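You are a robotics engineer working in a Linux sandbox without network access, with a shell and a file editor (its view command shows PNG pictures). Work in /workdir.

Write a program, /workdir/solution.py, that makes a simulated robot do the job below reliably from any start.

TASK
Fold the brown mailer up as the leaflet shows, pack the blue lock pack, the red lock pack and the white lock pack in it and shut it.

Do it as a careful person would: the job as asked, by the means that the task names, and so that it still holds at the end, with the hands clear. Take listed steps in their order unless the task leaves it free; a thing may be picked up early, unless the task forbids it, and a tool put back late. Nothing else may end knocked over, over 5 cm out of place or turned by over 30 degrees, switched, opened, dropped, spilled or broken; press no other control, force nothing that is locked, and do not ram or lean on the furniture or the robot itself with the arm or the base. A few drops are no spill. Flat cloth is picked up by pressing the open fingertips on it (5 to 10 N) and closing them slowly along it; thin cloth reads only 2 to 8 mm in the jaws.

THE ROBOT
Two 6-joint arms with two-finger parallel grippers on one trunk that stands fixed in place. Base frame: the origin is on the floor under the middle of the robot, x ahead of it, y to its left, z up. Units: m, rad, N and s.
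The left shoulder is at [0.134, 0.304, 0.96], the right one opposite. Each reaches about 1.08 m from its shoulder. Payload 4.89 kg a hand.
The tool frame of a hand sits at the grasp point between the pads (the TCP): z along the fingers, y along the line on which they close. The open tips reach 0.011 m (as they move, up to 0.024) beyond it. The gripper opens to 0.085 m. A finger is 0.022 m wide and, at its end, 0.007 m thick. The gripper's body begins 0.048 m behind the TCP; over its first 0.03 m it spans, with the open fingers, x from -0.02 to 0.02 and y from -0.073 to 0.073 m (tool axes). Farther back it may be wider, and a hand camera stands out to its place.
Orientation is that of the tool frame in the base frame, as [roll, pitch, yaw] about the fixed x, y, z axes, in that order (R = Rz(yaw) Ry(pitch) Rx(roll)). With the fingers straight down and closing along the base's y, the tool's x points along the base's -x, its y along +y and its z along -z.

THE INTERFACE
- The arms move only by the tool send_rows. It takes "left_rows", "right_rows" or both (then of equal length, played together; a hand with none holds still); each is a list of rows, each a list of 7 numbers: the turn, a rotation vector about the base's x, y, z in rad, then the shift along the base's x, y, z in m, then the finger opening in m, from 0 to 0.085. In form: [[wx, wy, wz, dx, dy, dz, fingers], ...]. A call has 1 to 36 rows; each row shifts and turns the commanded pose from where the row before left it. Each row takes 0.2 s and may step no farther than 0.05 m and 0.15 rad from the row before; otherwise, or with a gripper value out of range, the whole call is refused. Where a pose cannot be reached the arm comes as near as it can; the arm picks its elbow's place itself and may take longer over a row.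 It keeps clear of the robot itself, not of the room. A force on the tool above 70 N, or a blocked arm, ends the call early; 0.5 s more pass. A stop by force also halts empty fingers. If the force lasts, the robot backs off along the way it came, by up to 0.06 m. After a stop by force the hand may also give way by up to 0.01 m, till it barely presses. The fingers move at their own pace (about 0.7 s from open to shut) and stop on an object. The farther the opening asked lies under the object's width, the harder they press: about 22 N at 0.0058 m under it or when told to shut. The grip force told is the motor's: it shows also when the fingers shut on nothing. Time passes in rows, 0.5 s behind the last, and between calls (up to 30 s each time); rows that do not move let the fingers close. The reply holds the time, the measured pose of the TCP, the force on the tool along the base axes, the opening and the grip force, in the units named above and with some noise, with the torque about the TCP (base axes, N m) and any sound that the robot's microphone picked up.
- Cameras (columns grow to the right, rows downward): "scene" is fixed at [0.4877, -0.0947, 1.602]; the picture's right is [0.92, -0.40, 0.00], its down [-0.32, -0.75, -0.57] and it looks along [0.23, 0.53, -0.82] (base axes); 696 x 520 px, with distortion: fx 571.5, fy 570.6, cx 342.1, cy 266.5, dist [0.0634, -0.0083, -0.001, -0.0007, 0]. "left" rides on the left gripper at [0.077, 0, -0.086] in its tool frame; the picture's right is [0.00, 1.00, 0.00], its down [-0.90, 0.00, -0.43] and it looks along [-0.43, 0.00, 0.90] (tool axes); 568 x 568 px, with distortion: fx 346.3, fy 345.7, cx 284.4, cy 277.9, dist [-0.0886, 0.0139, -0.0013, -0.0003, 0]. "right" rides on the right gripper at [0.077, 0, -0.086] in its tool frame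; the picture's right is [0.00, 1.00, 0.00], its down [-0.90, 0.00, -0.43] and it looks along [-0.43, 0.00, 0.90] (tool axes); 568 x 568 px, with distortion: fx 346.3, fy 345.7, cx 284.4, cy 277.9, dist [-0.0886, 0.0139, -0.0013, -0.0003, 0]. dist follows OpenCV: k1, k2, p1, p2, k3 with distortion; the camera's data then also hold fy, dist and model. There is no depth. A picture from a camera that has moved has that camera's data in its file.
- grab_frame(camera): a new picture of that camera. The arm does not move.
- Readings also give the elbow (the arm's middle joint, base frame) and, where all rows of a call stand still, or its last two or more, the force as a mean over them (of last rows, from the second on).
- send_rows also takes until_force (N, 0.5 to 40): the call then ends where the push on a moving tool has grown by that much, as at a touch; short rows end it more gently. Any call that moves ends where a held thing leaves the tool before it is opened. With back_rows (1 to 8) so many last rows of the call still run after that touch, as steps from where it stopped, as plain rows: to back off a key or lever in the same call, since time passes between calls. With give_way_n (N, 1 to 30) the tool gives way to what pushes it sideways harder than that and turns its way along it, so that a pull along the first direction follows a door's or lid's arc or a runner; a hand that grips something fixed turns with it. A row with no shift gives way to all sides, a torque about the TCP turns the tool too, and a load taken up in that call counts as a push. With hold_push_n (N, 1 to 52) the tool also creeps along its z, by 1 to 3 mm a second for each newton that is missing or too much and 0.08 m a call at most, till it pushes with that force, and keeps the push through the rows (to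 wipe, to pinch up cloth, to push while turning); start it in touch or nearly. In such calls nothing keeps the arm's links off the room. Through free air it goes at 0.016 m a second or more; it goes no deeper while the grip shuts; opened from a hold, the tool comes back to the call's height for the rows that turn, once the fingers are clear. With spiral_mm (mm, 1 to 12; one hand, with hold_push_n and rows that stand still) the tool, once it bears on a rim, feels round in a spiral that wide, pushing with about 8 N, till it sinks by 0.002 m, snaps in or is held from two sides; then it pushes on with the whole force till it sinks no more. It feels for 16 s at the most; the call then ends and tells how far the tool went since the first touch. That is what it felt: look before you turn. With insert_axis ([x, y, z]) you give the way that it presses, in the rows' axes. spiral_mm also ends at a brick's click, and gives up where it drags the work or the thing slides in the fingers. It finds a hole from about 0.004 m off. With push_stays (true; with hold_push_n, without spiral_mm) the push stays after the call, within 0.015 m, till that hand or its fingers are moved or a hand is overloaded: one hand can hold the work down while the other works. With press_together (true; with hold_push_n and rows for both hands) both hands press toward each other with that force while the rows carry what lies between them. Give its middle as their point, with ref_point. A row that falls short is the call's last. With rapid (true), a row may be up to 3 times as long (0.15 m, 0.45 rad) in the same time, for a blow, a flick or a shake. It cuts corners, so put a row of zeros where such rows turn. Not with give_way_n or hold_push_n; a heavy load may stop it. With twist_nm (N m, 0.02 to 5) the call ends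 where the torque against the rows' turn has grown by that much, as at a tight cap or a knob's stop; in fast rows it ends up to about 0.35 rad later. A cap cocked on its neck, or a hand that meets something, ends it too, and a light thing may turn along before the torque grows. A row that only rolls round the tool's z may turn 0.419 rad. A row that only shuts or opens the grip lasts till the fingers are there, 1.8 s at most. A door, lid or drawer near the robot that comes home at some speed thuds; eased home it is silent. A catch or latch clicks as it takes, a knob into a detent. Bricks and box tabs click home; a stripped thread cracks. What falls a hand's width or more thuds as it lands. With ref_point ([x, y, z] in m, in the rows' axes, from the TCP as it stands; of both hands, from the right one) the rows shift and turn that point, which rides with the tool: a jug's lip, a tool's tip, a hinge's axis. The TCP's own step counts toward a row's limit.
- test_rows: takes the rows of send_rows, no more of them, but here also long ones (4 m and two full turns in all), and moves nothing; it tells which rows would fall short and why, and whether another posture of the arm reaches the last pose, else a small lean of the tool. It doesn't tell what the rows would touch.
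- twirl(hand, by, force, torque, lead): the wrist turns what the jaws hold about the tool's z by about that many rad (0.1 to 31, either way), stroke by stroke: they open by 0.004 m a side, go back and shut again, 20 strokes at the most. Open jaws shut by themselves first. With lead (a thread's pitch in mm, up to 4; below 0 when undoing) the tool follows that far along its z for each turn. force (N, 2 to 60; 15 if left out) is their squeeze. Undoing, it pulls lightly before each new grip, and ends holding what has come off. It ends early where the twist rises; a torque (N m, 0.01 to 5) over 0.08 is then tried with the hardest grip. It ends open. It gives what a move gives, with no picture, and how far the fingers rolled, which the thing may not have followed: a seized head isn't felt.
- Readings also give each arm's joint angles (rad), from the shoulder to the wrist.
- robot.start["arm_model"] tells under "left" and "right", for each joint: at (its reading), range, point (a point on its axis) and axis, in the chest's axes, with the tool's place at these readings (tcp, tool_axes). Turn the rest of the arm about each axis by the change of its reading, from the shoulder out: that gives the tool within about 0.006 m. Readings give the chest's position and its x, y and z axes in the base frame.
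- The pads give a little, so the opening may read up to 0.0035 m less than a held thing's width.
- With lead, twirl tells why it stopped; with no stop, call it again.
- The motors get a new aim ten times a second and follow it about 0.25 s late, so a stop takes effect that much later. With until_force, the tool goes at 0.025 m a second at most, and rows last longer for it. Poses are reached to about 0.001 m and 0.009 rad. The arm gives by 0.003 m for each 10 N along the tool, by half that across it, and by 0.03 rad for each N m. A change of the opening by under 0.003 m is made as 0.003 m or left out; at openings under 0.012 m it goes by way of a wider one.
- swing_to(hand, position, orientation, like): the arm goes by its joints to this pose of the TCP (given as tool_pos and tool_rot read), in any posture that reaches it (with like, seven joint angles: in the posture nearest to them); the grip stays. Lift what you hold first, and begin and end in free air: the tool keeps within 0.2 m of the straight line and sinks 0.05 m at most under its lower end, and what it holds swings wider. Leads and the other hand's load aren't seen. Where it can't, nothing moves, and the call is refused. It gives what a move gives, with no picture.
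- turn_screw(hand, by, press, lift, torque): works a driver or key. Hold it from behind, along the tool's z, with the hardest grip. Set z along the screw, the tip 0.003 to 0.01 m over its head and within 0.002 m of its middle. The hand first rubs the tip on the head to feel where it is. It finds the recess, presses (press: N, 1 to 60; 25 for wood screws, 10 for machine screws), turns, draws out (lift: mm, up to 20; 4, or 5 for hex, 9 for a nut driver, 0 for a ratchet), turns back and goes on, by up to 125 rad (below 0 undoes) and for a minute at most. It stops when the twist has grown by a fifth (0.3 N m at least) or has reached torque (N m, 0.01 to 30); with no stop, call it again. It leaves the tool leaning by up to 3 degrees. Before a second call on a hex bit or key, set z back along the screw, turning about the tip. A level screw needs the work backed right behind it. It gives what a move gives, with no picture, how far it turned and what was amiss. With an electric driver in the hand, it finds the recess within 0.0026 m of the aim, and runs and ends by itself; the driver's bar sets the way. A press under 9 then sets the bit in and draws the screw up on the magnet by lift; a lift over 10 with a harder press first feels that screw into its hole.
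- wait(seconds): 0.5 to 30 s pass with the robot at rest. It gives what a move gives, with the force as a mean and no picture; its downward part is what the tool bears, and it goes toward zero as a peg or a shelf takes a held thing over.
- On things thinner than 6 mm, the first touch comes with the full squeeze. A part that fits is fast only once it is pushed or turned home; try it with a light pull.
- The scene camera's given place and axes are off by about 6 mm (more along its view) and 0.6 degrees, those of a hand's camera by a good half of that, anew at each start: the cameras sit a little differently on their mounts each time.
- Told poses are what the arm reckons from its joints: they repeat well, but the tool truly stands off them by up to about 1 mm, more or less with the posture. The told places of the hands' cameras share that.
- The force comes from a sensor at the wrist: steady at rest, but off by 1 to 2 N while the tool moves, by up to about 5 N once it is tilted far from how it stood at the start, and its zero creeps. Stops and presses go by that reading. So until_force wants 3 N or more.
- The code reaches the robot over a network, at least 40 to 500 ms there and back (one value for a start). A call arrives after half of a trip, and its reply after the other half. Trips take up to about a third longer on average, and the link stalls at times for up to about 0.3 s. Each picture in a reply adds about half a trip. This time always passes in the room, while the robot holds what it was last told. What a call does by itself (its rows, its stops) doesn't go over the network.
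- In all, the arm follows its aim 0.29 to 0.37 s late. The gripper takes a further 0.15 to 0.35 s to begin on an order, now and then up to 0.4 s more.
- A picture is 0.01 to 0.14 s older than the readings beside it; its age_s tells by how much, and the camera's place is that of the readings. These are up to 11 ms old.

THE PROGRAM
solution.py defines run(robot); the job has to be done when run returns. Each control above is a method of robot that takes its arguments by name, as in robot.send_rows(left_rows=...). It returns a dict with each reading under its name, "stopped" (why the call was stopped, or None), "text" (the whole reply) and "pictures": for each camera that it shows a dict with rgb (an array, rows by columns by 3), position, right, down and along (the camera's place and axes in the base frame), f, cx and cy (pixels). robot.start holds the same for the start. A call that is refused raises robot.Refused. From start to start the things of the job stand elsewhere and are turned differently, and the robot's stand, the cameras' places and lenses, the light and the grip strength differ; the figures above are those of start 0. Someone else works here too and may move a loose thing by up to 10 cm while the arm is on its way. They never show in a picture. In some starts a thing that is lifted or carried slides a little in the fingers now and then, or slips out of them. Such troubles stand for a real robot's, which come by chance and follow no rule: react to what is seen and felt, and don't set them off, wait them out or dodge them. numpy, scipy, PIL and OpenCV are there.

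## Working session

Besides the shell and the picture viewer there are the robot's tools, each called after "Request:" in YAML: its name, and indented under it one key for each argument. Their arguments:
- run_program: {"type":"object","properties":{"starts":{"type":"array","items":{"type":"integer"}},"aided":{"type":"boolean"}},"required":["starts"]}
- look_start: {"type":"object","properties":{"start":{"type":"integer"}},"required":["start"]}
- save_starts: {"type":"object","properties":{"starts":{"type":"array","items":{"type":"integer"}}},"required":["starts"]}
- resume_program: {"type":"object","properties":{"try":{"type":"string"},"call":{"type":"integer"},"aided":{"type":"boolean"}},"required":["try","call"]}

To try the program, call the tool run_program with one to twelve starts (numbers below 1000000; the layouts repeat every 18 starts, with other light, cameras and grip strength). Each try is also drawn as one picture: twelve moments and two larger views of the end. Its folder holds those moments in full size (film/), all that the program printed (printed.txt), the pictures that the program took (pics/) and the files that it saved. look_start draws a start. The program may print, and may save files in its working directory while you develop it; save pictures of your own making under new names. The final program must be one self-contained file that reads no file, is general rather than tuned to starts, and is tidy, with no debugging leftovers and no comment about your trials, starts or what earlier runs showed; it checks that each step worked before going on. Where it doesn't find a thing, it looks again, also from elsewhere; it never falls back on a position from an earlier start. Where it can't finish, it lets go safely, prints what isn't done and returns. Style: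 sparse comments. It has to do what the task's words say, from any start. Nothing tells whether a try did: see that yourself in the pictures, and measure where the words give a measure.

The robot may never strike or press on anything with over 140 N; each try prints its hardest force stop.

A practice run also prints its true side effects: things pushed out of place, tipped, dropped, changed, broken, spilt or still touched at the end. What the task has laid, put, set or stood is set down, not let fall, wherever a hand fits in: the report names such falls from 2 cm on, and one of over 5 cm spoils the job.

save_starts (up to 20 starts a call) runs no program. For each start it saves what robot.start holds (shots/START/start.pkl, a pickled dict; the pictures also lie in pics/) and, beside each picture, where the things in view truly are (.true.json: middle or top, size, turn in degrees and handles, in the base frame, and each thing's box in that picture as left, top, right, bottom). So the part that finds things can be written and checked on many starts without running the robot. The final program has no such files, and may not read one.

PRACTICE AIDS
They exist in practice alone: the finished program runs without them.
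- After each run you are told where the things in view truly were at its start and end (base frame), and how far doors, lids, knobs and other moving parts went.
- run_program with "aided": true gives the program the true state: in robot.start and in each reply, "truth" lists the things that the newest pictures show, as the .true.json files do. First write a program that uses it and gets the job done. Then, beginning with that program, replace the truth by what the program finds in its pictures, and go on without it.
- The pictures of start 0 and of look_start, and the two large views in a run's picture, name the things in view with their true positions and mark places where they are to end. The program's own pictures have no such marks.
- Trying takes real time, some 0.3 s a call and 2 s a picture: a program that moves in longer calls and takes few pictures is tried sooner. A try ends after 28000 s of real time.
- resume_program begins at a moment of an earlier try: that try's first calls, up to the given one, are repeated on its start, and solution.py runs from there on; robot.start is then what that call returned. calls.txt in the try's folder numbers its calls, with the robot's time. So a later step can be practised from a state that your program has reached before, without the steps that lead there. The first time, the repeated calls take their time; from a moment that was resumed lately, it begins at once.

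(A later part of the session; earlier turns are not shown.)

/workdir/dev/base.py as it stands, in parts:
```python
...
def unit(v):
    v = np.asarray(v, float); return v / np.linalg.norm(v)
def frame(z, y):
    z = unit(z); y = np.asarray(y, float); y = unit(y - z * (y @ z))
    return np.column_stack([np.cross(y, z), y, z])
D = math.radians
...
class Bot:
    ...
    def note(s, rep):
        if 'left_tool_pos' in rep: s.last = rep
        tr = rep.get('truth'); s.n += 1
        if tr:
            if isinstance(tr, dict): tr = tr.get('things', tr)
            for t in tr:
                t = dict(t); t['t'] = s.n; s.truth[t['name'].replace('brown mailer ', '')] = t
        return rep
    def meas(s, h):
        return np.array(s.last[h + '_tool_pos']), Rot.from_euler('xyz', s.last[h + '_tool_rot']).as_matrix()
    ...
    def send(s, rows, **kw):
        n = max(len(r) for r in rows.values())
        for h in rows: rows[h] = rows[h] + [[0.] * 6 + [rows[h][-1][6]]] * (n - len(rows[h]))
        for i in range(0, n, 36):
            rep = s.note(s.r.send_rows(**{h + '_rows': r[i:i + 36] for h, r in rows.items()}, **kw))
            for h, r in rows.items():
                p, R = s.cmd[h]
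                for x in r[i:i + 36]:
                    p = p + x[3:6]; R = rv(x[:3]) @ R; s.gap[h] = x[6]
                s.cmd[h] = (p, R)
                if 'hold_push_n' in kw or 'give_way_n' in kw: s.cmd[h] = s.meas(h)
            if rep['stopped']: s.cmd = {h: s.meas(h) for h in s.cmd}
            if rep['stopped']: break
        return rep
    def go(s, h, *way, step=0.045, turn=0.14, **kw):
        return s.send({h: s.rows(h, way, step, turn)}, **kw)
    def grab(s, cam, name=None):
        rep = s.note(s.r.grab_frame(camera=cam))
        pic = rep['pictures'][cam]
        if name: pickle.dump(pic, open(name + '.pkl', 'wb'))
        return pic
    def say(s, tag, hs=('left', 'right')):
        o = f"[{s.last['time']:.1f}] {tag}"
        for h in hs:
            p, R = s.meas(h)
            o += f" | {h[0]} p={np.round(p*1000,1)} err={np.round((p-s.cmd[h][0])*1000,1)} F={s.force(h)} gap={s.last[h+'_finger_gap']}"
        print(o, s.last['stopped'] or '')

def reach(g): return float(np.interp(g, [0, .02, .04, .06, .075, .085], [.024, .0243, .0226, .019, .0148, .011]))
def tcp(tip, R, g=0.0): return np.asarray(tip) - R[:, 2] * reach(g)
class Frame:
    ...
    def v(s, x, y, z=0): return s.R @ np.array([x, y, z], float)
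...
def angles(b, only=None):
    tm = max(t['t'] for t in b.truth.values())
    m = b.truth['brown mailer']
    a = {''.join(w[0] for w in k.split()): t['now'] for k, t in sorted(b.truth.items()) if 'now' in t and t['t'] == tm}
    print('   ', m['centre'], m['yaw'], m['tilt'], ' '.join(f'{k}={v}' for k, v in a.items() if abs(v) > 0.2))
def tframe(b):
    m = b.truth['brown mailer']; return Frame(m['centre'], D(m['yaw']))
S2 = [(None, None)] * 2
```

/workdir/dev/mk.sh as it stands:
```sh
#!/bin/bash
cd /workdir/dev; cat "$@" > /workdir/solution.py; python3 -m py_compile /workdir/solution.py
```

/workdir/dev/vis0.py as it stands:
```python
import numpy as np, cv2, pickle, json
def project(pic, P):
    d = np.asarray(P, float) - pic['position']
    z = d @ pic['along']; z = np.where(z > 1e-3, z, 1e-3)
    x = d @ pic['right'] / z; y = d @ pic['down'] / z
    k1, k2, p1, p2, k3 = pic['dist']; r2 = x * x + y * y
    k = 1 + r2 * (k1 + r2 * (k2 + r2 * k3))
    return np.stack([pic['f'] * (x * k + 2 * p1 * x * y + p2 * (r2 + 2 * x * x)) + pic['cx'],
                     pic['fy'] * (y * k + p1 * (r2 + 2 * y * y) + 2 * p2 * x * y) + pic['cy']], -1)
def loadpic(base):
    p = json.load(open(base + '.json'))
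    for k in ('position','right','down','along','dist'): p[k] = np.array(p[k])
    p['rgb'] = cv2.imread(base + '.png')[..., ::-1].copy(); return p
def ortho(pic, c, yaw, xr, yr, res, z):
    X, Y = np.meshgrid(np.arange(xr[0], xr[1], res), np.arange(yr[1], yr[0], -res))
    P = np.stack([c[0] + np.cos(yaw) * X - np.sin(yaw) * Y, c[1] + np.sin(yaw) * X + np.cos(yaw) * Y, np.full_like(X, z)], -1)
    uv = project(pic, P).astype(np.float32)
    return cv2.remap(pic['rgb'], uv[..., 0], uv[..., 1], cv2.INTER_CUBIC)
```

Request:
run_program:
  starts: [0]
  aided: true

```text
start 0: the program crashed; ended at 112 s after 54 calls; force stops 0; side effects: none; picture: runs/008_start0/film.png
truly, at the start (base frame, m): brown mailer middle [0.656, 0.376, 0.741], turned -103.0 degrees; blue lock pack middle [0.774, 0.618, 0.751], turned -153.0 degrees; brown mailer inside top [0.66, 0.376, 0.743], turned -103.0 degrees; red lock pack middle [0.704, 0.088, 0.751], turned 175.0 degrees; white lock pack middle [0.865, 0.224, 0.751], turned -52.0 degrees; brown mailer left front ear middle [0.612, 0.493, 0.741], turned to -0.0 degrees (shut 90.0, open 0.0); brown mailer left wall top middle [0.686, 0.512, 0.741], turned to -0.0 degrees (shut 90.0, open 0.0); brown mailer left inner wall middle [0.692, 0.537, 0.741], turned to 0.0 degrees (shut 90.0, open 0.0); brown mailer left outer wall middle [0.68, 0.486, 0.741], turned to -0.0 degrees (shut 90.0, open 0.0); brown mailer front wall middle [0.588, 0.392, 0.741], turned to 0.0 degrees (shut 90.0, open 0.0); brown mailer left back ear middle [0.745, 0.464, 0.741], turned to 0.0 degrees (shut 90.0, open 0.0); brown mailer right front ear middle [0.566, 0.289, 0.741], turned to -0.0 degrees (shut 90.0, open 0.0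); brown mailer back wall middle [0.724, 0.361, 0.741], turned to -0.0 degrees (shut 90.0, open 0.0); black rotor middle [0.667, -0.035, 0.749], turned -78.0 degrees; brown mailer right inner wall middle [0.62, 0.215, 0.741], turned to 0.0 degrees (shut 90.0, open 0.0); brown mailer right outer wall middle [0.632, 0.267, 0.741], turned to -0.0 degrees (shut 90.0, open 0.0)
truly, at the end (base frame, m): brown mailer middle [0.629, 0.367, 0.742], turned -96.0 degrees; blue lock pack middle [0.774, 0.618, 0.751], turned -153.0 degrees; brown mailer inside top [0.633, 0.366, 0.743], turned -96.0 degrees; red lock pack middle [0.704, 0.088, 0.751], turned 175.0 degrees; white lock pack middle [0.865, 0.224, 0.751], turned -52.0 degrees; brown mailer back wall middle [0.699, 0.36, 0.741], turned to 0.0 degrees (shut 90.0, open 0.0); brown mailer left outer wall middle [0.639, 0.478, 0.742], turned to 0.0 degrees (shut 90.0, open 0.0); brown mailer left back ear middle [0.707, 0.464, 0.742], turned to 0.0 degrees (shut 90.0, open 0.0); brown mailer front wall middle [0.559, 0.374, 0.742], turned to 0.0 degrees (shut 90.0, open 0.0); brown mailer left wall top middle [0.642, 0.505, 0.742], turned to -0.0 degrees (shut 90.0, open 0.0); brown mailer left front ear middle [0.571, 0.477, 0.742], turned to 0.0 degrees (shut 90.0, open 0.0); brown mailer lid middle [0.767, 0.353, 0.742], turned to 0.0 degrees (shut 90.0, open 0.0); brown mailer left inner wall middle [0.645, 0.531, 0.742], turned to -0.0 degrees (shut 90.0, open 0.0); brown mailer left lid wing middle [0.776, 0.446, 0.742], turned to 0.0 degrees (shut 90.0, open 0.0); brown mailer right back ear middle [0.687, 0.256, 0.742], turned to 0.0 degrees (shut 90.0, open 0.0); brown mailer right outer wall middle [0.618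, 0.255, 0.742], turned to 0.0 degrees (shut 90.0, open 0.0)
truly, parts that move: brown mailer left front ear turns from 90 (shut) to 0 (open) degrees: -0 at the start, -0 to -0 on the way, 0 at the end; brown mailer left wall top turns from 90 (shut) to 0 (open) degrees: -0 at the start, -0 to -0 on the way, -0 at the end; brown mailer left inner wall turns from 90 (shut) to 0 (open) degrees: 0 at the start, 0 to 0 on the way, -0 at the end; brown mailer left outer wall turns from 90 (shut) to 0 (open) degrees: -0 at the start, -0 to -0 on the way, 0 at the end; brown mailer front wall turns from 90 (shut) to 0 (open) degrees: 0 at the start, 0 to 0 on the way, 0 at the end; brown mailer left back ear turns from 90 (shut) to 0 (open) degrees: 0 at the start, 0 to 0 on the way, 0 at the end; brown mailer right front ear turns from 90 (shut) to 0 (open) degrees: -0 at the start, -0 to -0 on the way, 0 at the end; brown mailer back wall turns from 90 (shut) to 0 (open) degrees: -0 at the start, -0 to -0 on the way, 0 at the end
71.1 753.7] err=[-0.2 -0.4  2.7] F=[-1.3  0.2  6.6] gap=0.0855 
[7.2] drag | l p=[642.3 360.1 753.2] err=[0.9 0.1 2.2] F=[2.9 0.8 6.2] gap=0.0855 
    [0.629, 0.367, 0.742] -96.0 0 
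[13.0] pre | l p=[492.9 416.9 832.4] err=[ 9.9 -0.6 90.9] F=[ 0.1 -0.3 -0.7] gap=0.0304 
[-0.595, 0.529, 0.0, 2.789, 3.978, 1.093, -2.107]
[16.4] pinch | l p=[558.5 410.6 832.5] err=[ 9.8 -0.  91. ] F=[-0.8 -0.2 -1.1] gap=0.0 
0 [ 0.2 -0.7 -0.8] [ 0.21 -0.03 -0.05]    [0.629, 0.367, 0.742] -96.0 0 
5 [ 0.4 -0.3 -0.9] [0.12 0.07 0.  ]    [0.629, 0.367, 0.742] -96.0 0 
10 [ 0.3 -0.2 -0.9] [ 0.14  0.01 -0.03]    [0.629, 0.367, 0.742] -96.0 0 
20 [ 0.1 -0.3 -0.9] [ 0.11 -0.01 -0.03]    [0.629, 0.367, 0.742] -96.0 0 
30 [-0.  -0.2 -0.7] [ 0.04 -0.01 -0.03]    [0.629, 0.367, 0.742] -96.0 0 
45 [-0.4 -0.1 -0.2] [-0.03 -0.09 -0.02]    [0.629, 0.367, 0.742] -96.0 0 
60 [-0.1  0.1  0.1] [-0.04 -0.03  0.01]    [0.629, 0.367, 0.742] -96.0 0 
open [-0.1  0.2  0.2] [-0.08 -0.05  0.02]    [0.629, 0.367, 0.742] -96.0 0 
wait [-0.1  0.2  0.2] [-0.08 -0.05  0.02]    [0.629, 0.367, 0.742] -96.0 0 
75 [-0.3  0.5  0.3] [-0.15 -0.07  0.03]    [0.629, 0.367, 0.742] -96.0 0 
90 [-0.2  0.5  0.8] [-0.05 -0.07  0.05]    [0.629, 0.367, 0.742] -96.0 0 
open [-0.2  0.5  0.6] [-0.07 -0.09  0.07]    [0.629, 0.367, 0.742] -96.0 0 
wait [-0.2  0.5  0.6] [-0.07 -0.09  0.07]    [0.629, 0.367, 0.742] -96.0 0 
105 [0.2 0.8 0.6] [-0.13 -0.    0.03]    [0.629, 0.367, 0.742] -96.0 0 
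open [0.2 0.9 0.4] [-0.13 -0.01  0.03]    [0.629, 0.367, 0.742] -96.0 0 
wait [0.2 0.9 0.4] [-0.13 -0.01  0.03]    [0.629, 0.367, 0.742] -96.0 0 
120 [0.2 0.9 0.5] [-0.12 -0.01  0.  ]    [0.629, 0.367, 0.742] -96.0 0 
open [0.2 0.8 0.1] [-0.15 -0.   -0.02]    [0.629, 0.367, 0.742] -96.0 0 
wait [0.2 0.8 0.1] [-0.15 -0.   -0.02]    [0.629, 0.367, 0.742] -96.0 0 
Traceback (most recent call last):
  File "solution.py", line 114, in run
    b.go(h, (None, None, 0.05), *S2, *S2); b.go(h, pose(120, 90)); rep('end')
                                                                   ~~~^^^^^^^
  File "solution.py", line 105, in rep
    F = np.array(b.last['left_mean force']); Mo = np.array(b.last['left_moment']) + np.cross(b.meas(h)[0] - M.p(-35, -46.4, 1.5), F)
                 ~~~~~~^^^^^^^^^^^^^^^^^^^
KeyError: 'left_mean force'
```

```bash
cd /workdir && cat > dev/kin.py <<'E'

BASE = {'left': np.array([0.06, 0.42, 0.96]), 'right': np.array([0.06, -0.42, 0.96])}
SIDE = {'left': -1, 'right': 1}
UP = np.array([0, 0, 1.0])
def ik(h, p, R):
    """Joint angles (elbow up) and the elbow, wrist-1 and wrist-2 points, or None when out of reach."""
    s = SIDE[h]; z = R[:, 2]; W = p - 0.242 * z - BASE[h]
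    rho = math.hypot(W[0], W[1])
    if rho < 0.15: return None
    psi = math.atan2(W[1], W[0]) - s * math.asin(0.134 / rho)
    r = np.array([math.cos(psi), math.sin(psi), 0]); l = s * np.array([-r[1], r[0], 0])
    t = math.atan2(z @ r, -z[2])
    a5 = r * math.cos(t) + UP * math.sin(t)
    J = W - 0.1 * a5; x, y = J @ r, J[2]; d = math.hypot(x, y)
    c = (d * d - 0.425 ** 2 - 0.392 ** 2) / (2 * 0.425 * 0.392)
    if abs(c) > 1: return None
    q3 = math.acos(c); q2 = math.atan2(x, y) - math.atan2(0.392 * math.sin(q3), 0.425 + 0.392 * c)
    q5 = math.acos(max(-1, min(1, z @ l)))
    q6 = s * math.atan2(np.cross(-a5, R[:, 0]) @ z, -a5 @ R[:, 0])
    E = BASE[h] + 0.425 * (r * math.sin(q2) + UP * math.cos(q2))
    return np.array([s * psi, q2, q3, q2 + q3 + t, q5, q6]), E, BASE[h] + J - 0.134 * l, BASE[h] + J, BASE[h] + W, l
E
cd dev && python3 - <<'E'
exec(open('base.py').read()); exec(open('kin.py').read())
for h,p,r,q in [('left',[0.5198,0.5533,0.9962],[-3.141,0,-3.141],[-0.565,-0.009,1.963,1.955,1.571,-0.565]),('right',[0.4719,0.0499,1.0696],[3.141,0,3.141],[0.635,0.291,1.421,1.712,1.571,0.635]),
 ('left',[0.6999, 0.3597, 0.9997],[3.134, -0.436, 3.141],[-0.098, 0.634, 1.042, 1.243, 1.618, -0.087]),('right',[0.6356, 0.3164, 0.8389],[-2.532, -0.002, -0.67],[0.74, 1.03,  1.072, 2.704, 1.48, -1.705])]:
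    print(np.round(ik(h,np.array(p),Rot.from_euler('xyz',r).as_matrix())[0],3),q)
E
python3 - <<'E'
from vis0 import *
out=[]
for i in range(18):
    d=pickle.load(open(f'../shots/{i}/start.pkl','rb'))
    o=ortho(d['pictures']['scene'],(0,0),-np.pi/2,(-0.9,0.9),(0.3,1.25),0.003,0.74)[...,::-1].copy()
    cv2.putText(o,str(i),(5,20),0,0.7,(0,0,255),2)
    for y in (0.42,-0.42):
        for r in (0.92,1.0): cv2.circle(o,(int((0.9-y)/0.003),int((1.25-0.06)/0.003)),int(r/0.003),(255,0,0),1)
    for x in np.arange(0.4,1.25,0.1):
        for y in np.arange(-0.8,0.9,0.1): cv2.circle(o,(int(round((0.9-y)/0.003)),int(round((1.25-x)/0.003))),1,(0,0,255),-1)
    out.append(o)
cv2.imwrite('lay.png',np.vstack([np.hstack(out[3*k:3*k+3]) for k in range(6)]))
E
```

```text
[-0.566 -0.009  1.964  1.954  1.57  -0.566] [-0.565, -0.009, 1.963, 1.955, 1.571, -0.565]
[0.635 0.292 1.421 1.713 1.57  0.635] [0.635, 0.291, 1.421, 1.712, 1.571, 0.635]
[-0.097  0.635  1.041  1.243  1.62  -0.089] [-0.098, 0.634, 1.042, 1.243, 1.618, -0.087]
[ 0.74   1.03   1.071  2.705  1.481 -1.704] [0.74, 1.03, 1.072, 2.704, 1.48, -1.705]
```

View /workdir/dev/lay.png

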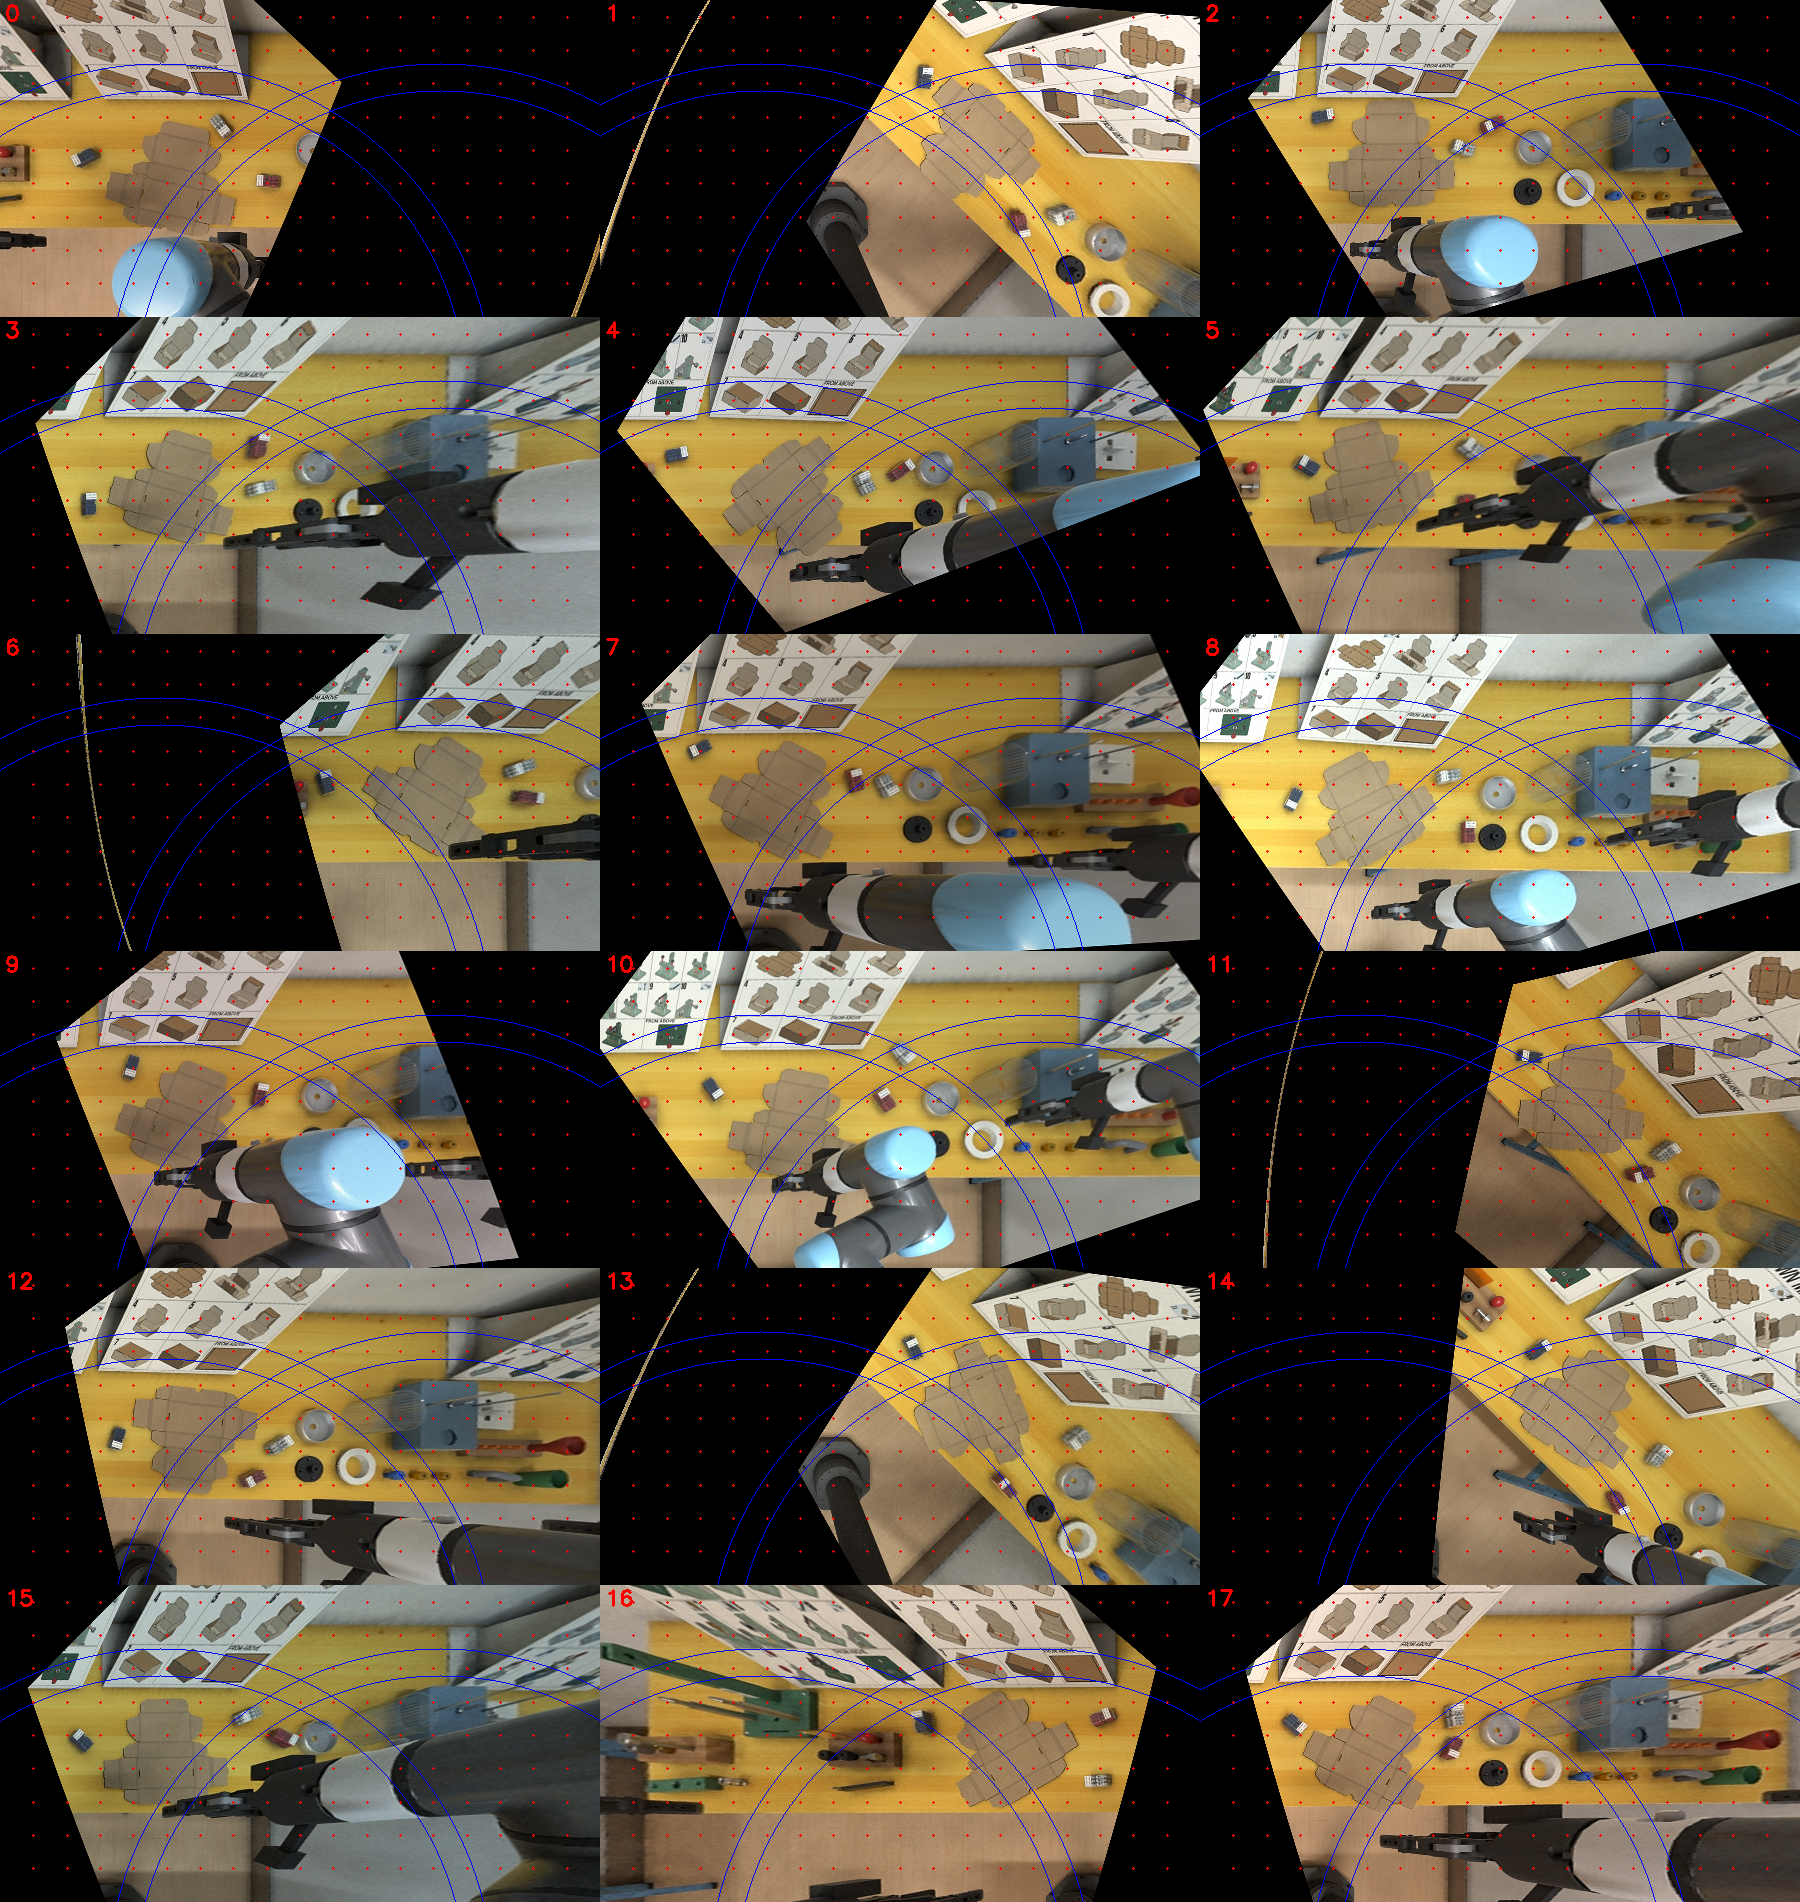

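```bash
cd /workdir && python3 - <<'E'
s=open('dev/base.py').read()
s=s.replace("""                if 'hold_push_n' in kw or 'give_way_n' in kw: s.cmd[h] = s.meas(h)
""","""                if 'hold_push_n' in kw or 'give_way_n' in kw: s.cmd[h] = s.meas(h)
                if np.linalg.norm(s.meas(h)[0] - p) > 0.02: print('SHORT', h, rep['stopped'], rep['text'][:200].replace('\\n', ' ')); s.cmd[h] = s.meas(h)
""")
open('dev/base.py','w').write(s)
E
cat > dev/e5.py <<'E'
def run(robot):
    b = Bot(robot); M = tframe(b); h = 'left'
    R0 = frame([0, 0, -1], M.v(-1, 0))
    b.go(h, (tcp(M.p(0, 20, 60), R0, .085), R0, .085))
    b.go(h, (tcp(M.p(0, 20, 6), R0, .085), R0))
    b.go(h, (tcp(M.p(0, 20, -4), R0, .085), R0), *S2, step=0.004); b.say('press', [h])
    N = Frame([0.575 + 0.0464, 0.36], D(-90)); R1 = frame([0, 0, -1], N.v(-1, 0))
    b.go(h, (tcp(N.p(0, 20, -4), R1, .085), R1), *S2, step=0.008, turn=0.05); b.say('drag', [h])
    b.go(h, (tcp(N.p(0, 20, 60), R1, .085), R1)); b.grab('scene'); angles(b); M = tframe(b)
    def pose(a, d, g=0.003, off=0):
        e = M.v(0, -math.cos(D(a)), math.sin(D(a))); n = M.v(0, math.sin(D(a)), math.cos(D(a)))
        R = frame(-e, n)
        return tcp(M.p(-35, -46.4, 1.5) + e * d / 1000 + n * off, R, g), R
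    b.go(h, (*pose(80, 110), 0.05), pose(45, 110, 0.05, -0.0235), pose(45, 30, 0.05, -0.0235))
    b.go(h, pose(45, 10, 0.05, -0.0235), step=0.01); b.say('pre', [h])
    def rep(a):
        F = np.array(b.last['left_ft_force']); Mo = np.array(b.last['left_moment']) + np.cross(b.meas(h)[0] - M.p(-35, -46.4, 1.5), F)
        print(a, np.round(M.R.T @ F, 1), np.round(M.R.T @ Mo, 2), end=''); b.grab('scene'); angles(b)
    for g in (0.04, 0.03, 0.02, 0.012, 0.003):
        b.go(h, (*pose(45, 10, g, -(g - 0.003) / 2), g if g > 0.01 else 0), *S2); rep(g)
    a0 = 45
    for a in (45, 'r', 60, 'r', 75, 90, 'r', 105, 'r', 120, 'r', 105, 90, 80, 70, 'r'):
        if a == 'r':
            b.go(h, (None, None, 0.06), *S2, *S2); rep('open')
            if a0 == 120: robot.wait(seconds=30); rep('wait')
            b.go(h, (None, None, 0.0), *S2, *S2); continue
        b.go(h, *[pose(x, 10) for x in np.linspace(a0, a, 5)[1:]], *S2, *S2); a0 = a; rep(a)
E
dev/mk.sh base.py e5.py
```

```text
(no output)
```

Request:
run_program:
  starts: [0]
  aided: true

```text
start 0: the program ran to its end; ended at 114 s after 58 calls; force stops 0; side effects: sample mailer front is still touched; picture: runs/009_start0/film.png
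truly, at the start (base frame, m): brown mailer middle [0.656, 0.376, 0.741], turned -103.0 degrees; blue lock pack middle [0.774, 0.618, 0.751], turned -153.0 degrees; brown mailer inside top [0.66, 0.376, 0.743], turned -103.0 degrees; red lock pack middle [0.704, 0.088, 0.751], turned 175.0 degrees; white lock pack middle [0.865, 0.224, 0.751], turned -52.0 degrees; brown mailer left front ear middle [0.612, 0.493, 0.741], turned to -0.0 degrees (shut 90.0, open 0.0); brown mailer left wall top middle [0.686, 0.512, 0.741], turned to -0.0 degrees (shut 90.0, open 0.0); brown mailer left inner wall middle [0.692, 0.537, 0.741], turned to 0.0 degrees (shut 90.0, open 0.0); brown mailer left outer wall middle [0.68, 0.486, 0.741], turned to -0.0 degrees (shut 90.0, open 0.0); brown mailer front wall middle [0.588, 0.392, 0.741], turned to 0.0 degrees (shut 90.0, open 0.0); brown mailer left back ear middle [0.745, 0.464, 0.741], turned to 0.0 degrees (shut 90.0, open 0.0); brown mailer right front ear middle [0.566, 0.289, 0.741], turned to -0.0 degrees (shut 90.0, open 0.0); brown mailer back wall middle [0.724, 0.361, 0.741], turned to -0.0 degrees (shut 90.0, open 0.0); black rotor middle [0.667, -0.035, 0.749], turned -78.0 degrees; brown mailer right inner wall middle [0.62, 0.215, 0.741], turned to 0.0 degrees (shut 90.0, open 0.0); brown mailer right outer wall middle [0.632, 0.267, 0.741], turned to -0.0 degrees (shut 90.0, open 0.0)
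truly, at the end (base frame, m): brown mailer middle [0.652, 0.36, 0.742], turned -97.0 degrees; blue lock pack middle [0.774, 0.618, 0.751], turned -153.0 degrees; brown mailer inside top [0.656, 0.36, 0.743], turned -97.0 degrees; red lock pack middle [0.704, 0.088, 0.751], turned 175.0 degrees; white lock pack middle [0.865, 0.224, 0.751], turned -52.0 degrees; brown mailer front wall middle [0.584, 0.369, 0.745], turned to 9.5 degrees (shut 90.0, open 0.0); brown mailer left front ear middle [0.598, 0.473, 0.745], turned to 0.0 degrees (shut 90.0, open 0.0); brown mailer left outer wall middle [0.666, 0.472, 0.742], turned to 0.4 degrees (shut 90.0, open 0.0); brown mailer left wall top middle [0.67, 0.498, 0.742], turned to -0.0 degrees (shut 90.0, open 0.0); brown mailer right front ear middle [0.572, 0.265, 0.745], turned to 0.0 degrees (shut 90.0, open 0.0); brown mailer left inner wall middle [0.673, 0.524, 0.742], turned to -0.0 degrees (shut 90.0, open 0.0); brown mailer back wall middle [0.722, 0.352, 0.742], turned to -0.4 degrees (shut 90.0, open 0.0); brown mailer right outer wall middle [0.639, 0.249, 0.742], turned to 0.3 degrees (shut 90.0, open 0.0); brown mailer left back ear middle [0.733, 0.456, 0.742], turned to 0.0 degrees (shut 90.0, open 0.0); brown mailer right wall top middle [0.635, 0.223, 0.742], turned to -0.0 degrees (shut 90.0, open 0.0); brown mailer right back ear middle [0.707, 0.248, 0.742], turned to 0.1 degrees (shut 90.0, open 0.0)
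truly, parts that move: brown mailer left front ear turns from 90 (shut) to 0 (open) degrees: -0 at the start, -0 to -0 on the way, 0 at the end; brown mailer left wall top turns from 90 (shut) to 0 (open) degrees: -0 at the start, -0 to -0 on the way, -0 at the end; brown mailer left inner wall turns from 90 (shut) to 0 (open) degrees: 0 at the start, 0 to 0 on the way, -0 at the end; brown mailer left outer wall turns from 90 (shut) to 0 (open) degrees: -0 at the start, -0 to 0.5 on the way, 0.4 at the end; brown mailer front wall turns from 90 (shut) to 0 (open) degrees: 0 at the start, 0 to 28.7 on the way, 9.5 at the end; brown mailer left back ear turns from 90 (shut) to 0 (open) degrees: 0 at the start, 0 to 0 on the way, 0 at the end; brown mailer right front ear turns from 90 (shut) to 0 (open) degrees: -0 at the start, -0 to -0 on the way, 0 at the end; brown mailer back wall turns from 90 (shut) to 0 (open) degrees: -0 at the start, -0.5 to 2.3 on the way, -0.4 at the end
0855 
[7.4] drag | l p=[643.7 361.4 752. ] err=[2.3 1.4 5. ] F=[ 4.6  2.3 12.1] gap=0.087 
    [0.625, 0.366, 0.742] -94.0 0 low=0.3
SHORT left None time: 13.0 left_tool_pos: [0.4821, 0.4106, 0.8245] left_tool_rot: [2.436, -0.002, 1.499] left_ft_force: [-0.1, -0.2, -0.7] left_moment: [-0.01, -0.06, -0.04] left_finger_gap: 0.0505 left_grasp_force: 
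[15.8] pre | l p=[543.2 406.8 746.3] err=[ 0.3 -0.  -0.4] F=[-0.6 -0.3 -0.6] gap=0.0505 
0.04 [ 0.4 -0.8 -1. ] [ 0.2  -0.01 -0.03]    [0.625, 0.366, 0.742] -94.0 0 low=0.3
0.03 [ 0.4 -0.4 -1.1] [ 0.15 -0.02 -0.02]    [0.629, 0.366, 0.744] -94.0 1 low=0.3
0.02 [ 0.6 -1.1 -0.8] [0.31 0.03 0.02]    [0.636, 0.365, 0.745] -94.0 3 bw=1.8 fw=3.5 low=0.3
0.012 [ 0.4 -0.4  0.3] [ 0.36  0.05 -0.01]    [0.639, 0.365, 0.743] -94.0 2 bw=2.3 fw=11.9
0.003 [ 0.8 -0.3  4.3] [ 0.4   0.03 -0.04]    [0.641, 0.365, 0.741] -94.0 0 bw=0.5 fw=28.6 low=0.3
45 [ 0.7 -0.2  4.4] [ 0.43  0.03 -0.02]    [0.641, 0.365, 0.741] -94.0 0 bw=0.5 fw=28.7 low=0.3
open [ 0.5 -0.4 -0.9] [0.14 0.01 0.  ]    [0.646, 0.364, 0.742] -94.0 0 bw=0.5 fw=14.2
60 [-0.3  0.3  4.3] [ 0.42  0.02 -0.06]    [0.654, 0.364, 0.741] -94.0 0 fw=23.5
open [ 0.1 -0.3 -0.8] [ 0.1  -0.01 -0.04]    [0.657, 0.364, 0.742] -94.0 0 fw=14.1
75 [-0.1  0.2  0.7] [-0.03 -0.02 -0.04]    [0.667, 0.364, 0.742] -94.0 0 bw=-0.3 fw=9.5
90 [-0.2  0.4 -0.3] [-0.09 -0.05 -0.01]    [0.667, 0.364, 0.742] -94.0 0 bw=-0.3 fw=9.7
open [-0.4  0.4 -0.3] [-0.1  -0.08 -0.02]    [0.667, 0.364, 0.742] -94.0 0 bw=-0.3 fw=9.7
105 [-0.3  0.6  0.3] [-0.1  -0.07  0.01]    [0.667, 0.364, 0.742] -94.0 0 bw=-0.3 fw=9.7
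open [-0.3  0.4  0. ] [-0.07 -0.06  0.02]    [0.667, 0.364, 0.742] -94.0 0 bw=-0.4 fw=9.8
120 [-0.3  0.8  0.3] [-0.11 -0.03  0.05]    [0.666, 0.364, 0.742] -94.0 0 bw=-0.4 fw=9.7
open [-0.4  0.6  3. ] [ 0.04 -0.01  0.05]    [0.684, 0.364, 0.749] -93.0 9 bw=-0.5 fw=8.7 low=0.5 row=0.3
wait [-0.4  0.6  3. ] [ 0.04 -0.01  0.05]    [0.684, 0.364, 0.749] -93.0 9 bw=-0.5 fw=8.7 low=0.5 row=0.3
105 [-0.1  0.7  0.5] [-0.12 -0.02  0.02]    [0.662, 0.366, 0.742] -93.0 0 bw=-0.4 fw=9.9 low=0.4 row=0.3
90 [-0.2  0.5 -0.1] [-0.09 -0.03  0.  ]    [0.662, 0.366, 0.742] -93.0 0 bw=-0.4 fw=9.9 low=0.4 row=0.3
80 [-0.1 -0.  -0.2] [-0.01 -0.01 -0.01]    [0.662, 0.366, 0.742] -93.0 0 bw=-0.4 fw=9.9 low=0.4 row=0.3
70 [0.3 0.3 0.5] [-0.05 -0.   -0.02]    [0.66, 0.366, 0.742] -93.0 1 bw=-0.4 fw=9.4 low=0.4 row=0.3
open [-0.   0.6  0.6] [-0.08 -0.03 -0.01]    [0.63, 0.368, 0.748] -93.0 8 bw=-0.4 fw=9.3 low=0.4 row=0.3
```

```bash
cd /workdir && cat > dev/e6.py <<'E'
def run(robot):
    b = Bot(robot); M = tframe(b); h = 'left'
    R0 = frame([0, 0, -1], M.v(-1, 0))
    b.go(h, (tcp(M.p(-20, 0, 60), R0, .085), R0, .085))
    b.go(h, (tcp(M.p(-20, 0, 6), R0, .085), R0))
    b.go(h, (tcp(M.p(-20, 0, -4), R0, .085), R0), *S2, step=0.004); b.say('press', [h])
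    N = Frame([0.572 + 0.0464, 0.33], D(-86)); R1 = frame([0, 0, -1], N.v(-1, 0))
    b.go(h, (tcp(N.p(-20, 0, -4), R1, .085), R1), *S2, step=0.008, turn=0.05); b.say('drag', [h])
    b.go(h, (tcp(N.p(-20, 0, -11), R1, .085), R1), *S2, step=0.004); b.say('hold', [h])
    b.grab('scene'); angles(b); M = tframe(b)
    u = unit([0.75, 0.66, 0]); t = D(55)
    Rr = frame(u * math.sin(t) - [0, 0, math.cos(t)], np.cross(UP, u)); h = 'right'
    Rr = frame(u * math.sin(t) - [0, 0, math.cos(t)], -u)
    def P(a, r=33, off=9): return tcp(M.p(45, -46.4 - r * math.cos(D(a)) - off * math.sin(D(a)), 1.5 + r * math.sin(D(a)) - off * math.cos(D(a))), Rr)
    b.go(h, (tcp(M.p(45, -140, 60), Rr), Rr, 0.0))
    b.go(h, (tcp(M.p(45, -125, -25), Rr), Rr), (tcp(M.p(45, -80, -25), Rr), Rr), *S2); F0 = np.array(b.last['right_mean force'])
    a0 = -20
    for a in (0, 15, 30, 45, 60, 30, 75, 90, 50, 105, 60, 120, 70, 135, 80):
        b.go(h, *[(P(x), Rr) for x in np.linspace(a0, a, 6)[1:]], *S2, *S2); a0 = a
        print(a, np.round(M.R.T @ (b.last['right_mean force'] - F0), 1), end=''); b.grab('scene'); angles(b)
    robot.wait(seconds=30); b.grab('scene'); angles(b)
    robot.wait(seconds=30); b.grab('scene'); angles(b)
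E
dev/mk.sh base.py kin.py e6.py
```

```text
(no output)
```

Request:
run_program:
  starts: [0]
  aided: true

```text
start 0: the program ran to its end; ended at 120 s after 42 calls; force stops 0; side effects: sample mailer is still touched; sample mailer front is still touched; picture: runs/010_start0/film.png
truly, at the start (base frame, m): brown mailer middle [0.656, 0.376, 0.741], turned -103.0 degrees; blue lock pack middle [0.774, 0.618, 0.751], turned -153.0 degrees; brown mailer inside top [0.66, 0.376, 0.743], turned -103.0 degrees; red lock pack middle [0.704, 0.088, 0.751], turned 175.0 degrees; white lock pack middle [0.865, 0.224, 0.751], turned -52.0 degrees; brown mailer left front ear middle [0.612, 0.493, 0.741], turned to -0.0 degrees (shut 90.0, open 0.0); brown mailer left wall top middle [0.686, 0.512, 0.741], turned to -0.0 degrees (shut 90.0, open 0.0); brown mailer left inner wall middle [0.692, 0.537, 0.741], turned to 0.0 degrees (shut 90.0, open 0.0); brown mailer left outer wall middle [0.68, 0.486, 0.741], turned to -0.0 degrees (shut 90.0, open 0.0); brown mailer front wall middle [0.588, 0.392, 0.741], turned to 0.0 degrees (shut 90.0, open 0.0); brown mailer left back ear middle [0.745, 0.464, 0.741], turned to 0.0 degrees (shut 90.0, open 0.0); brown mailer right front ear middle [0.566, 0.289, 0.741], turned to -0.0 degrees (shut 90.0, open 0.0); brown mailer back wall middle [0.724, 0.361, 0.741], turned to -0.0 degrees (shut 90.0, open 0.0); black rotor middle [0.667, -0.035, 0.749], turned -78.0 degrees; brown mailer right inner wall middle [0.62, 0.215, 0.741], turned to 0.0 degrees (shut 90.0, open 0.0); brown mailer right outer wall middle [0.632, 0.267, 0.741], turned to -0.0 degrees (shut 90.0, open 0.0)
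truly, at the end (base frame, m): brown mailer middle [0.623, 0.341, 0.741], turned -89.0 degrees; blue lock pack middle [0.774, 0.618, 0.751], turned -153.0 degrees; brown mailer inside top [0.627, 0.341, 0.743], turned -89.0 degrees; red lock pack middle [0.704, 0.088, 0.751], turned 175.0 degrees; white lock pack middle [0.865, 0.224, 0.751], turned -52.0 degrees; brown mailer front wall middle [0.571, 0.34, 0.764], turned to 77.0 degrees (shut 90.0, open 0.0); brown mailer right front ear middle [0.573, 0.236, 0.763], turned to 0.0 degrees (shut 90.0, open 0.0); brown mailer back wall middle [0.693, 0.341, 0.742], turned to 0.0 degrees (shut 90.0, open 0.0); brown mailer left outer wall middle [0.622, 0.453, 0.742], turned to 0.5 degrees (shut 90.0, open 0.0); brown mailer left front ear middle [0.57, 0.445, 0.763], turned to 0.1 degrees (shut 90.0, open 0.0); brown mailer right outer wall middle [0.624, 0.229, 0.742], turned to 0.2 degrees (shut 90.0, open 0.0); brown mailer left back ear middle [0.69, 0.446, 0.742], turned to 0.1 degrees (shut 90.0, open 0.0); brown mailer right wall top middle [0.624, 0.202, 0.742], turned to -0.0 degrees (shut 90.0, open 0.0); brown mailer left wall top middle [0.622, 0.479, 0.742], turned to -0.0 degrees (shut 90.0, open 0.0); brown mailer right back ear middle [0.692, 0.237, 0.742], turned to 0.0 degrees (shut 90.0, open 0.0); brown mailer lid middle [0.761, 0.342, 0.742], turned to -0.0 degrees (shut 90.0, open 0.0)
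truly, parts that move: brown mailer left front ear turns from 90 (shut) to 0 (open) degrees: -0 at the start, -0 to 0.1 on the way, 0.1 at the end; brown mailer left wall top turns from 90 (shut) to 0 (open) degrees: -0 at the start, -0 to -0 on the way, -0 at the end; brown mailer left inner wall turns from 90 (shut) to 0 (open) degrees: 0 at the start, 0 to 0 on the way, -0 at the end; brown mailer left outer wall turns from 90 (shut) to 0 (open) degrees: -0 at the start, -0 to 0.6 on the way, 0.5 at the end; brown mailer front wall turns from 90 (shut) to 0 (open) degrees: 0 at the start, 0 to 123.3 on the way, 77 at the end; brown mailer left back ear turns from 90 (shut) to 0 (open) degrees: 0 at the start, 0 to 0.1 on the way, 0.1 at the end; brown mailer right front ear turns from 90 (shut) to 0 (open) degrees: -0 at the start, -0 to -0 on the way, 0 at the end; brown mailer back wall turns from 90 (shut) to 0 (open) degrees: -0 at the start, -0 to -0 on the way, 0 at the end
[5.2] press | l p=[660.8 396.  753.4] err=[0.3 0.5 6.4] F=[-3.7  0.3 16.8] gap=0.0855 
[8.0] drag | l p=[619.1 352.1 752.3] err=[2.1 2.1 5.3] F=[ 3.   3.8 13.5] gap=0.0866 
[9.6] hold | l p=[619.1 352.  751.9] err=[ 2.1  2.  11.9] F=[-3.2  2.8 31.3] gap=0.0866 
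    [0.62, 0.341, 0.741] -91.0 0 
0 [ 1.3  6.9 -5.7]    [0.623, 0.341, 0.741] -89.0 0 fw=21.8 low=0.5
15 [-1.3  5.4 -4.9]    [0.623, 0.341, 0.741] -89.0 0 fw=29.2 low=0.5
30 [-0.5  5.3 -5.1]    [0.623, 0.341, 0.741] -89.0 0 fw=38.1 low=0.5
45 [-2.   4.5 -4.6]    [0.623, 0.341, 0.741] -89.0 0 fw=49.0 low=0.5
60 [-1.9  3.9 -3.8]    [0.623, 0.341, 0.741] -89.0 0 fw=59.6 low=0.5
30 [-1.   5.3  0.3]    [0.623, 0.341, 0.741] -89.0 0 fw=38.8 low=0.5
75 [-1.6  2.9 -4.3]    [0.623, 0.341, 0.741] -89.0 0 fw=69.9 low=0.5
90 [-1.1  2.3 -1.5]    [0.623, 0.341, 0.741] -89.0 0 fw=84.1 low=0.5
50 [-1.5  6.4  1. ]    [0.623, 0.341, 0.741] -89.0 0 fw=53.1 low=0.5
105 [-1.7  2.3 -1.6]    [0.623, 0.341, 0.741] -89.0 0 fw=97.0 low=0.5
60 [-1.3  6.8  0.2]    [0.623, 0.341, 0.741] -89.0 0 fw=59.7 low=0.5
120 [-2.2  1.9  0. ]    [0.623, 0.341, 0.741] -89.0 0 fw=109.5 low=0.5
70 [-1.4  6.3  1. ]    [0.623, 0.341, 0.741] -89.0 0 fw=68.6 low=0.5
135 [-1.5  1.5  0.9]    [0.623, 0.341, 0.741] -89.0 0 fw=123.3 low=0.5
80 [-1.3  6.4  0.9]    [0.623, 0.341, 0.741] -89.0 0 fw=77.1 low=0.5
    [0.623, 0.341, 0.741] -89.0 0 fw=77.0 low=0.5
    [0.623, 0.341, 0.741] -89.0 0 fw=77.0 low=0.5
```

```bash
cd /workdir && python3 - <<'E'
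s=open('dev/e6.py').read()
i=s.index("    b.go(h, (tcp(M.p(45, -140")
s=s[:i]+'''    b.go(h, (tcp(M.p(45, -140, 60), Rr), Rr, 0.0))
    b.go(h, (tcp(M.p(45, -125, -35), Rr), Rr), *S2, *S2); F0 = np.array(b.last['right_mean force']); b.go(h, (tcp(M.p(45, -80, -25), Rr), Rr))
    a0 = -20
    for a in (0, 30, -10, 60, 0, 90, 10, 120, 30, 135, 40, 150, 50, 150, 50):
        b.go(h, *[(P(x), Rr) for x in np.linspace(a0, a, 10)[1:]], *S2, *S2); a0 = a
        print(a, np.round(M.R.T @ (b.last['right_mean force'] - F0), 1), end=''); b.grab('scene'); angles(b)
    robot.wait(seconds=30); b.grab('scene'); angles(b)
    b.go(h, *[(P(x), Rr) for x in np.linspace(a0, 150, 10)[1:]], *S2, *S2); b.grab('scene'); angles(b)
    robot.wait(seconds=30); print(np.round(M.R.T @ (b.note(robot.wait(seconds=1))['right_mean force'] - F0), 1))
    b.go(h, *[(P(x), Rr) for x in np.linspace(150, 50, 10)[1:]], *S2, *S2); b.grab('scene'); angles(b)
'''
open('dev/e6.py','w').write(s)
E
dev/mk.sh base.py kin.py e6.py
```

```text
(no output)
```

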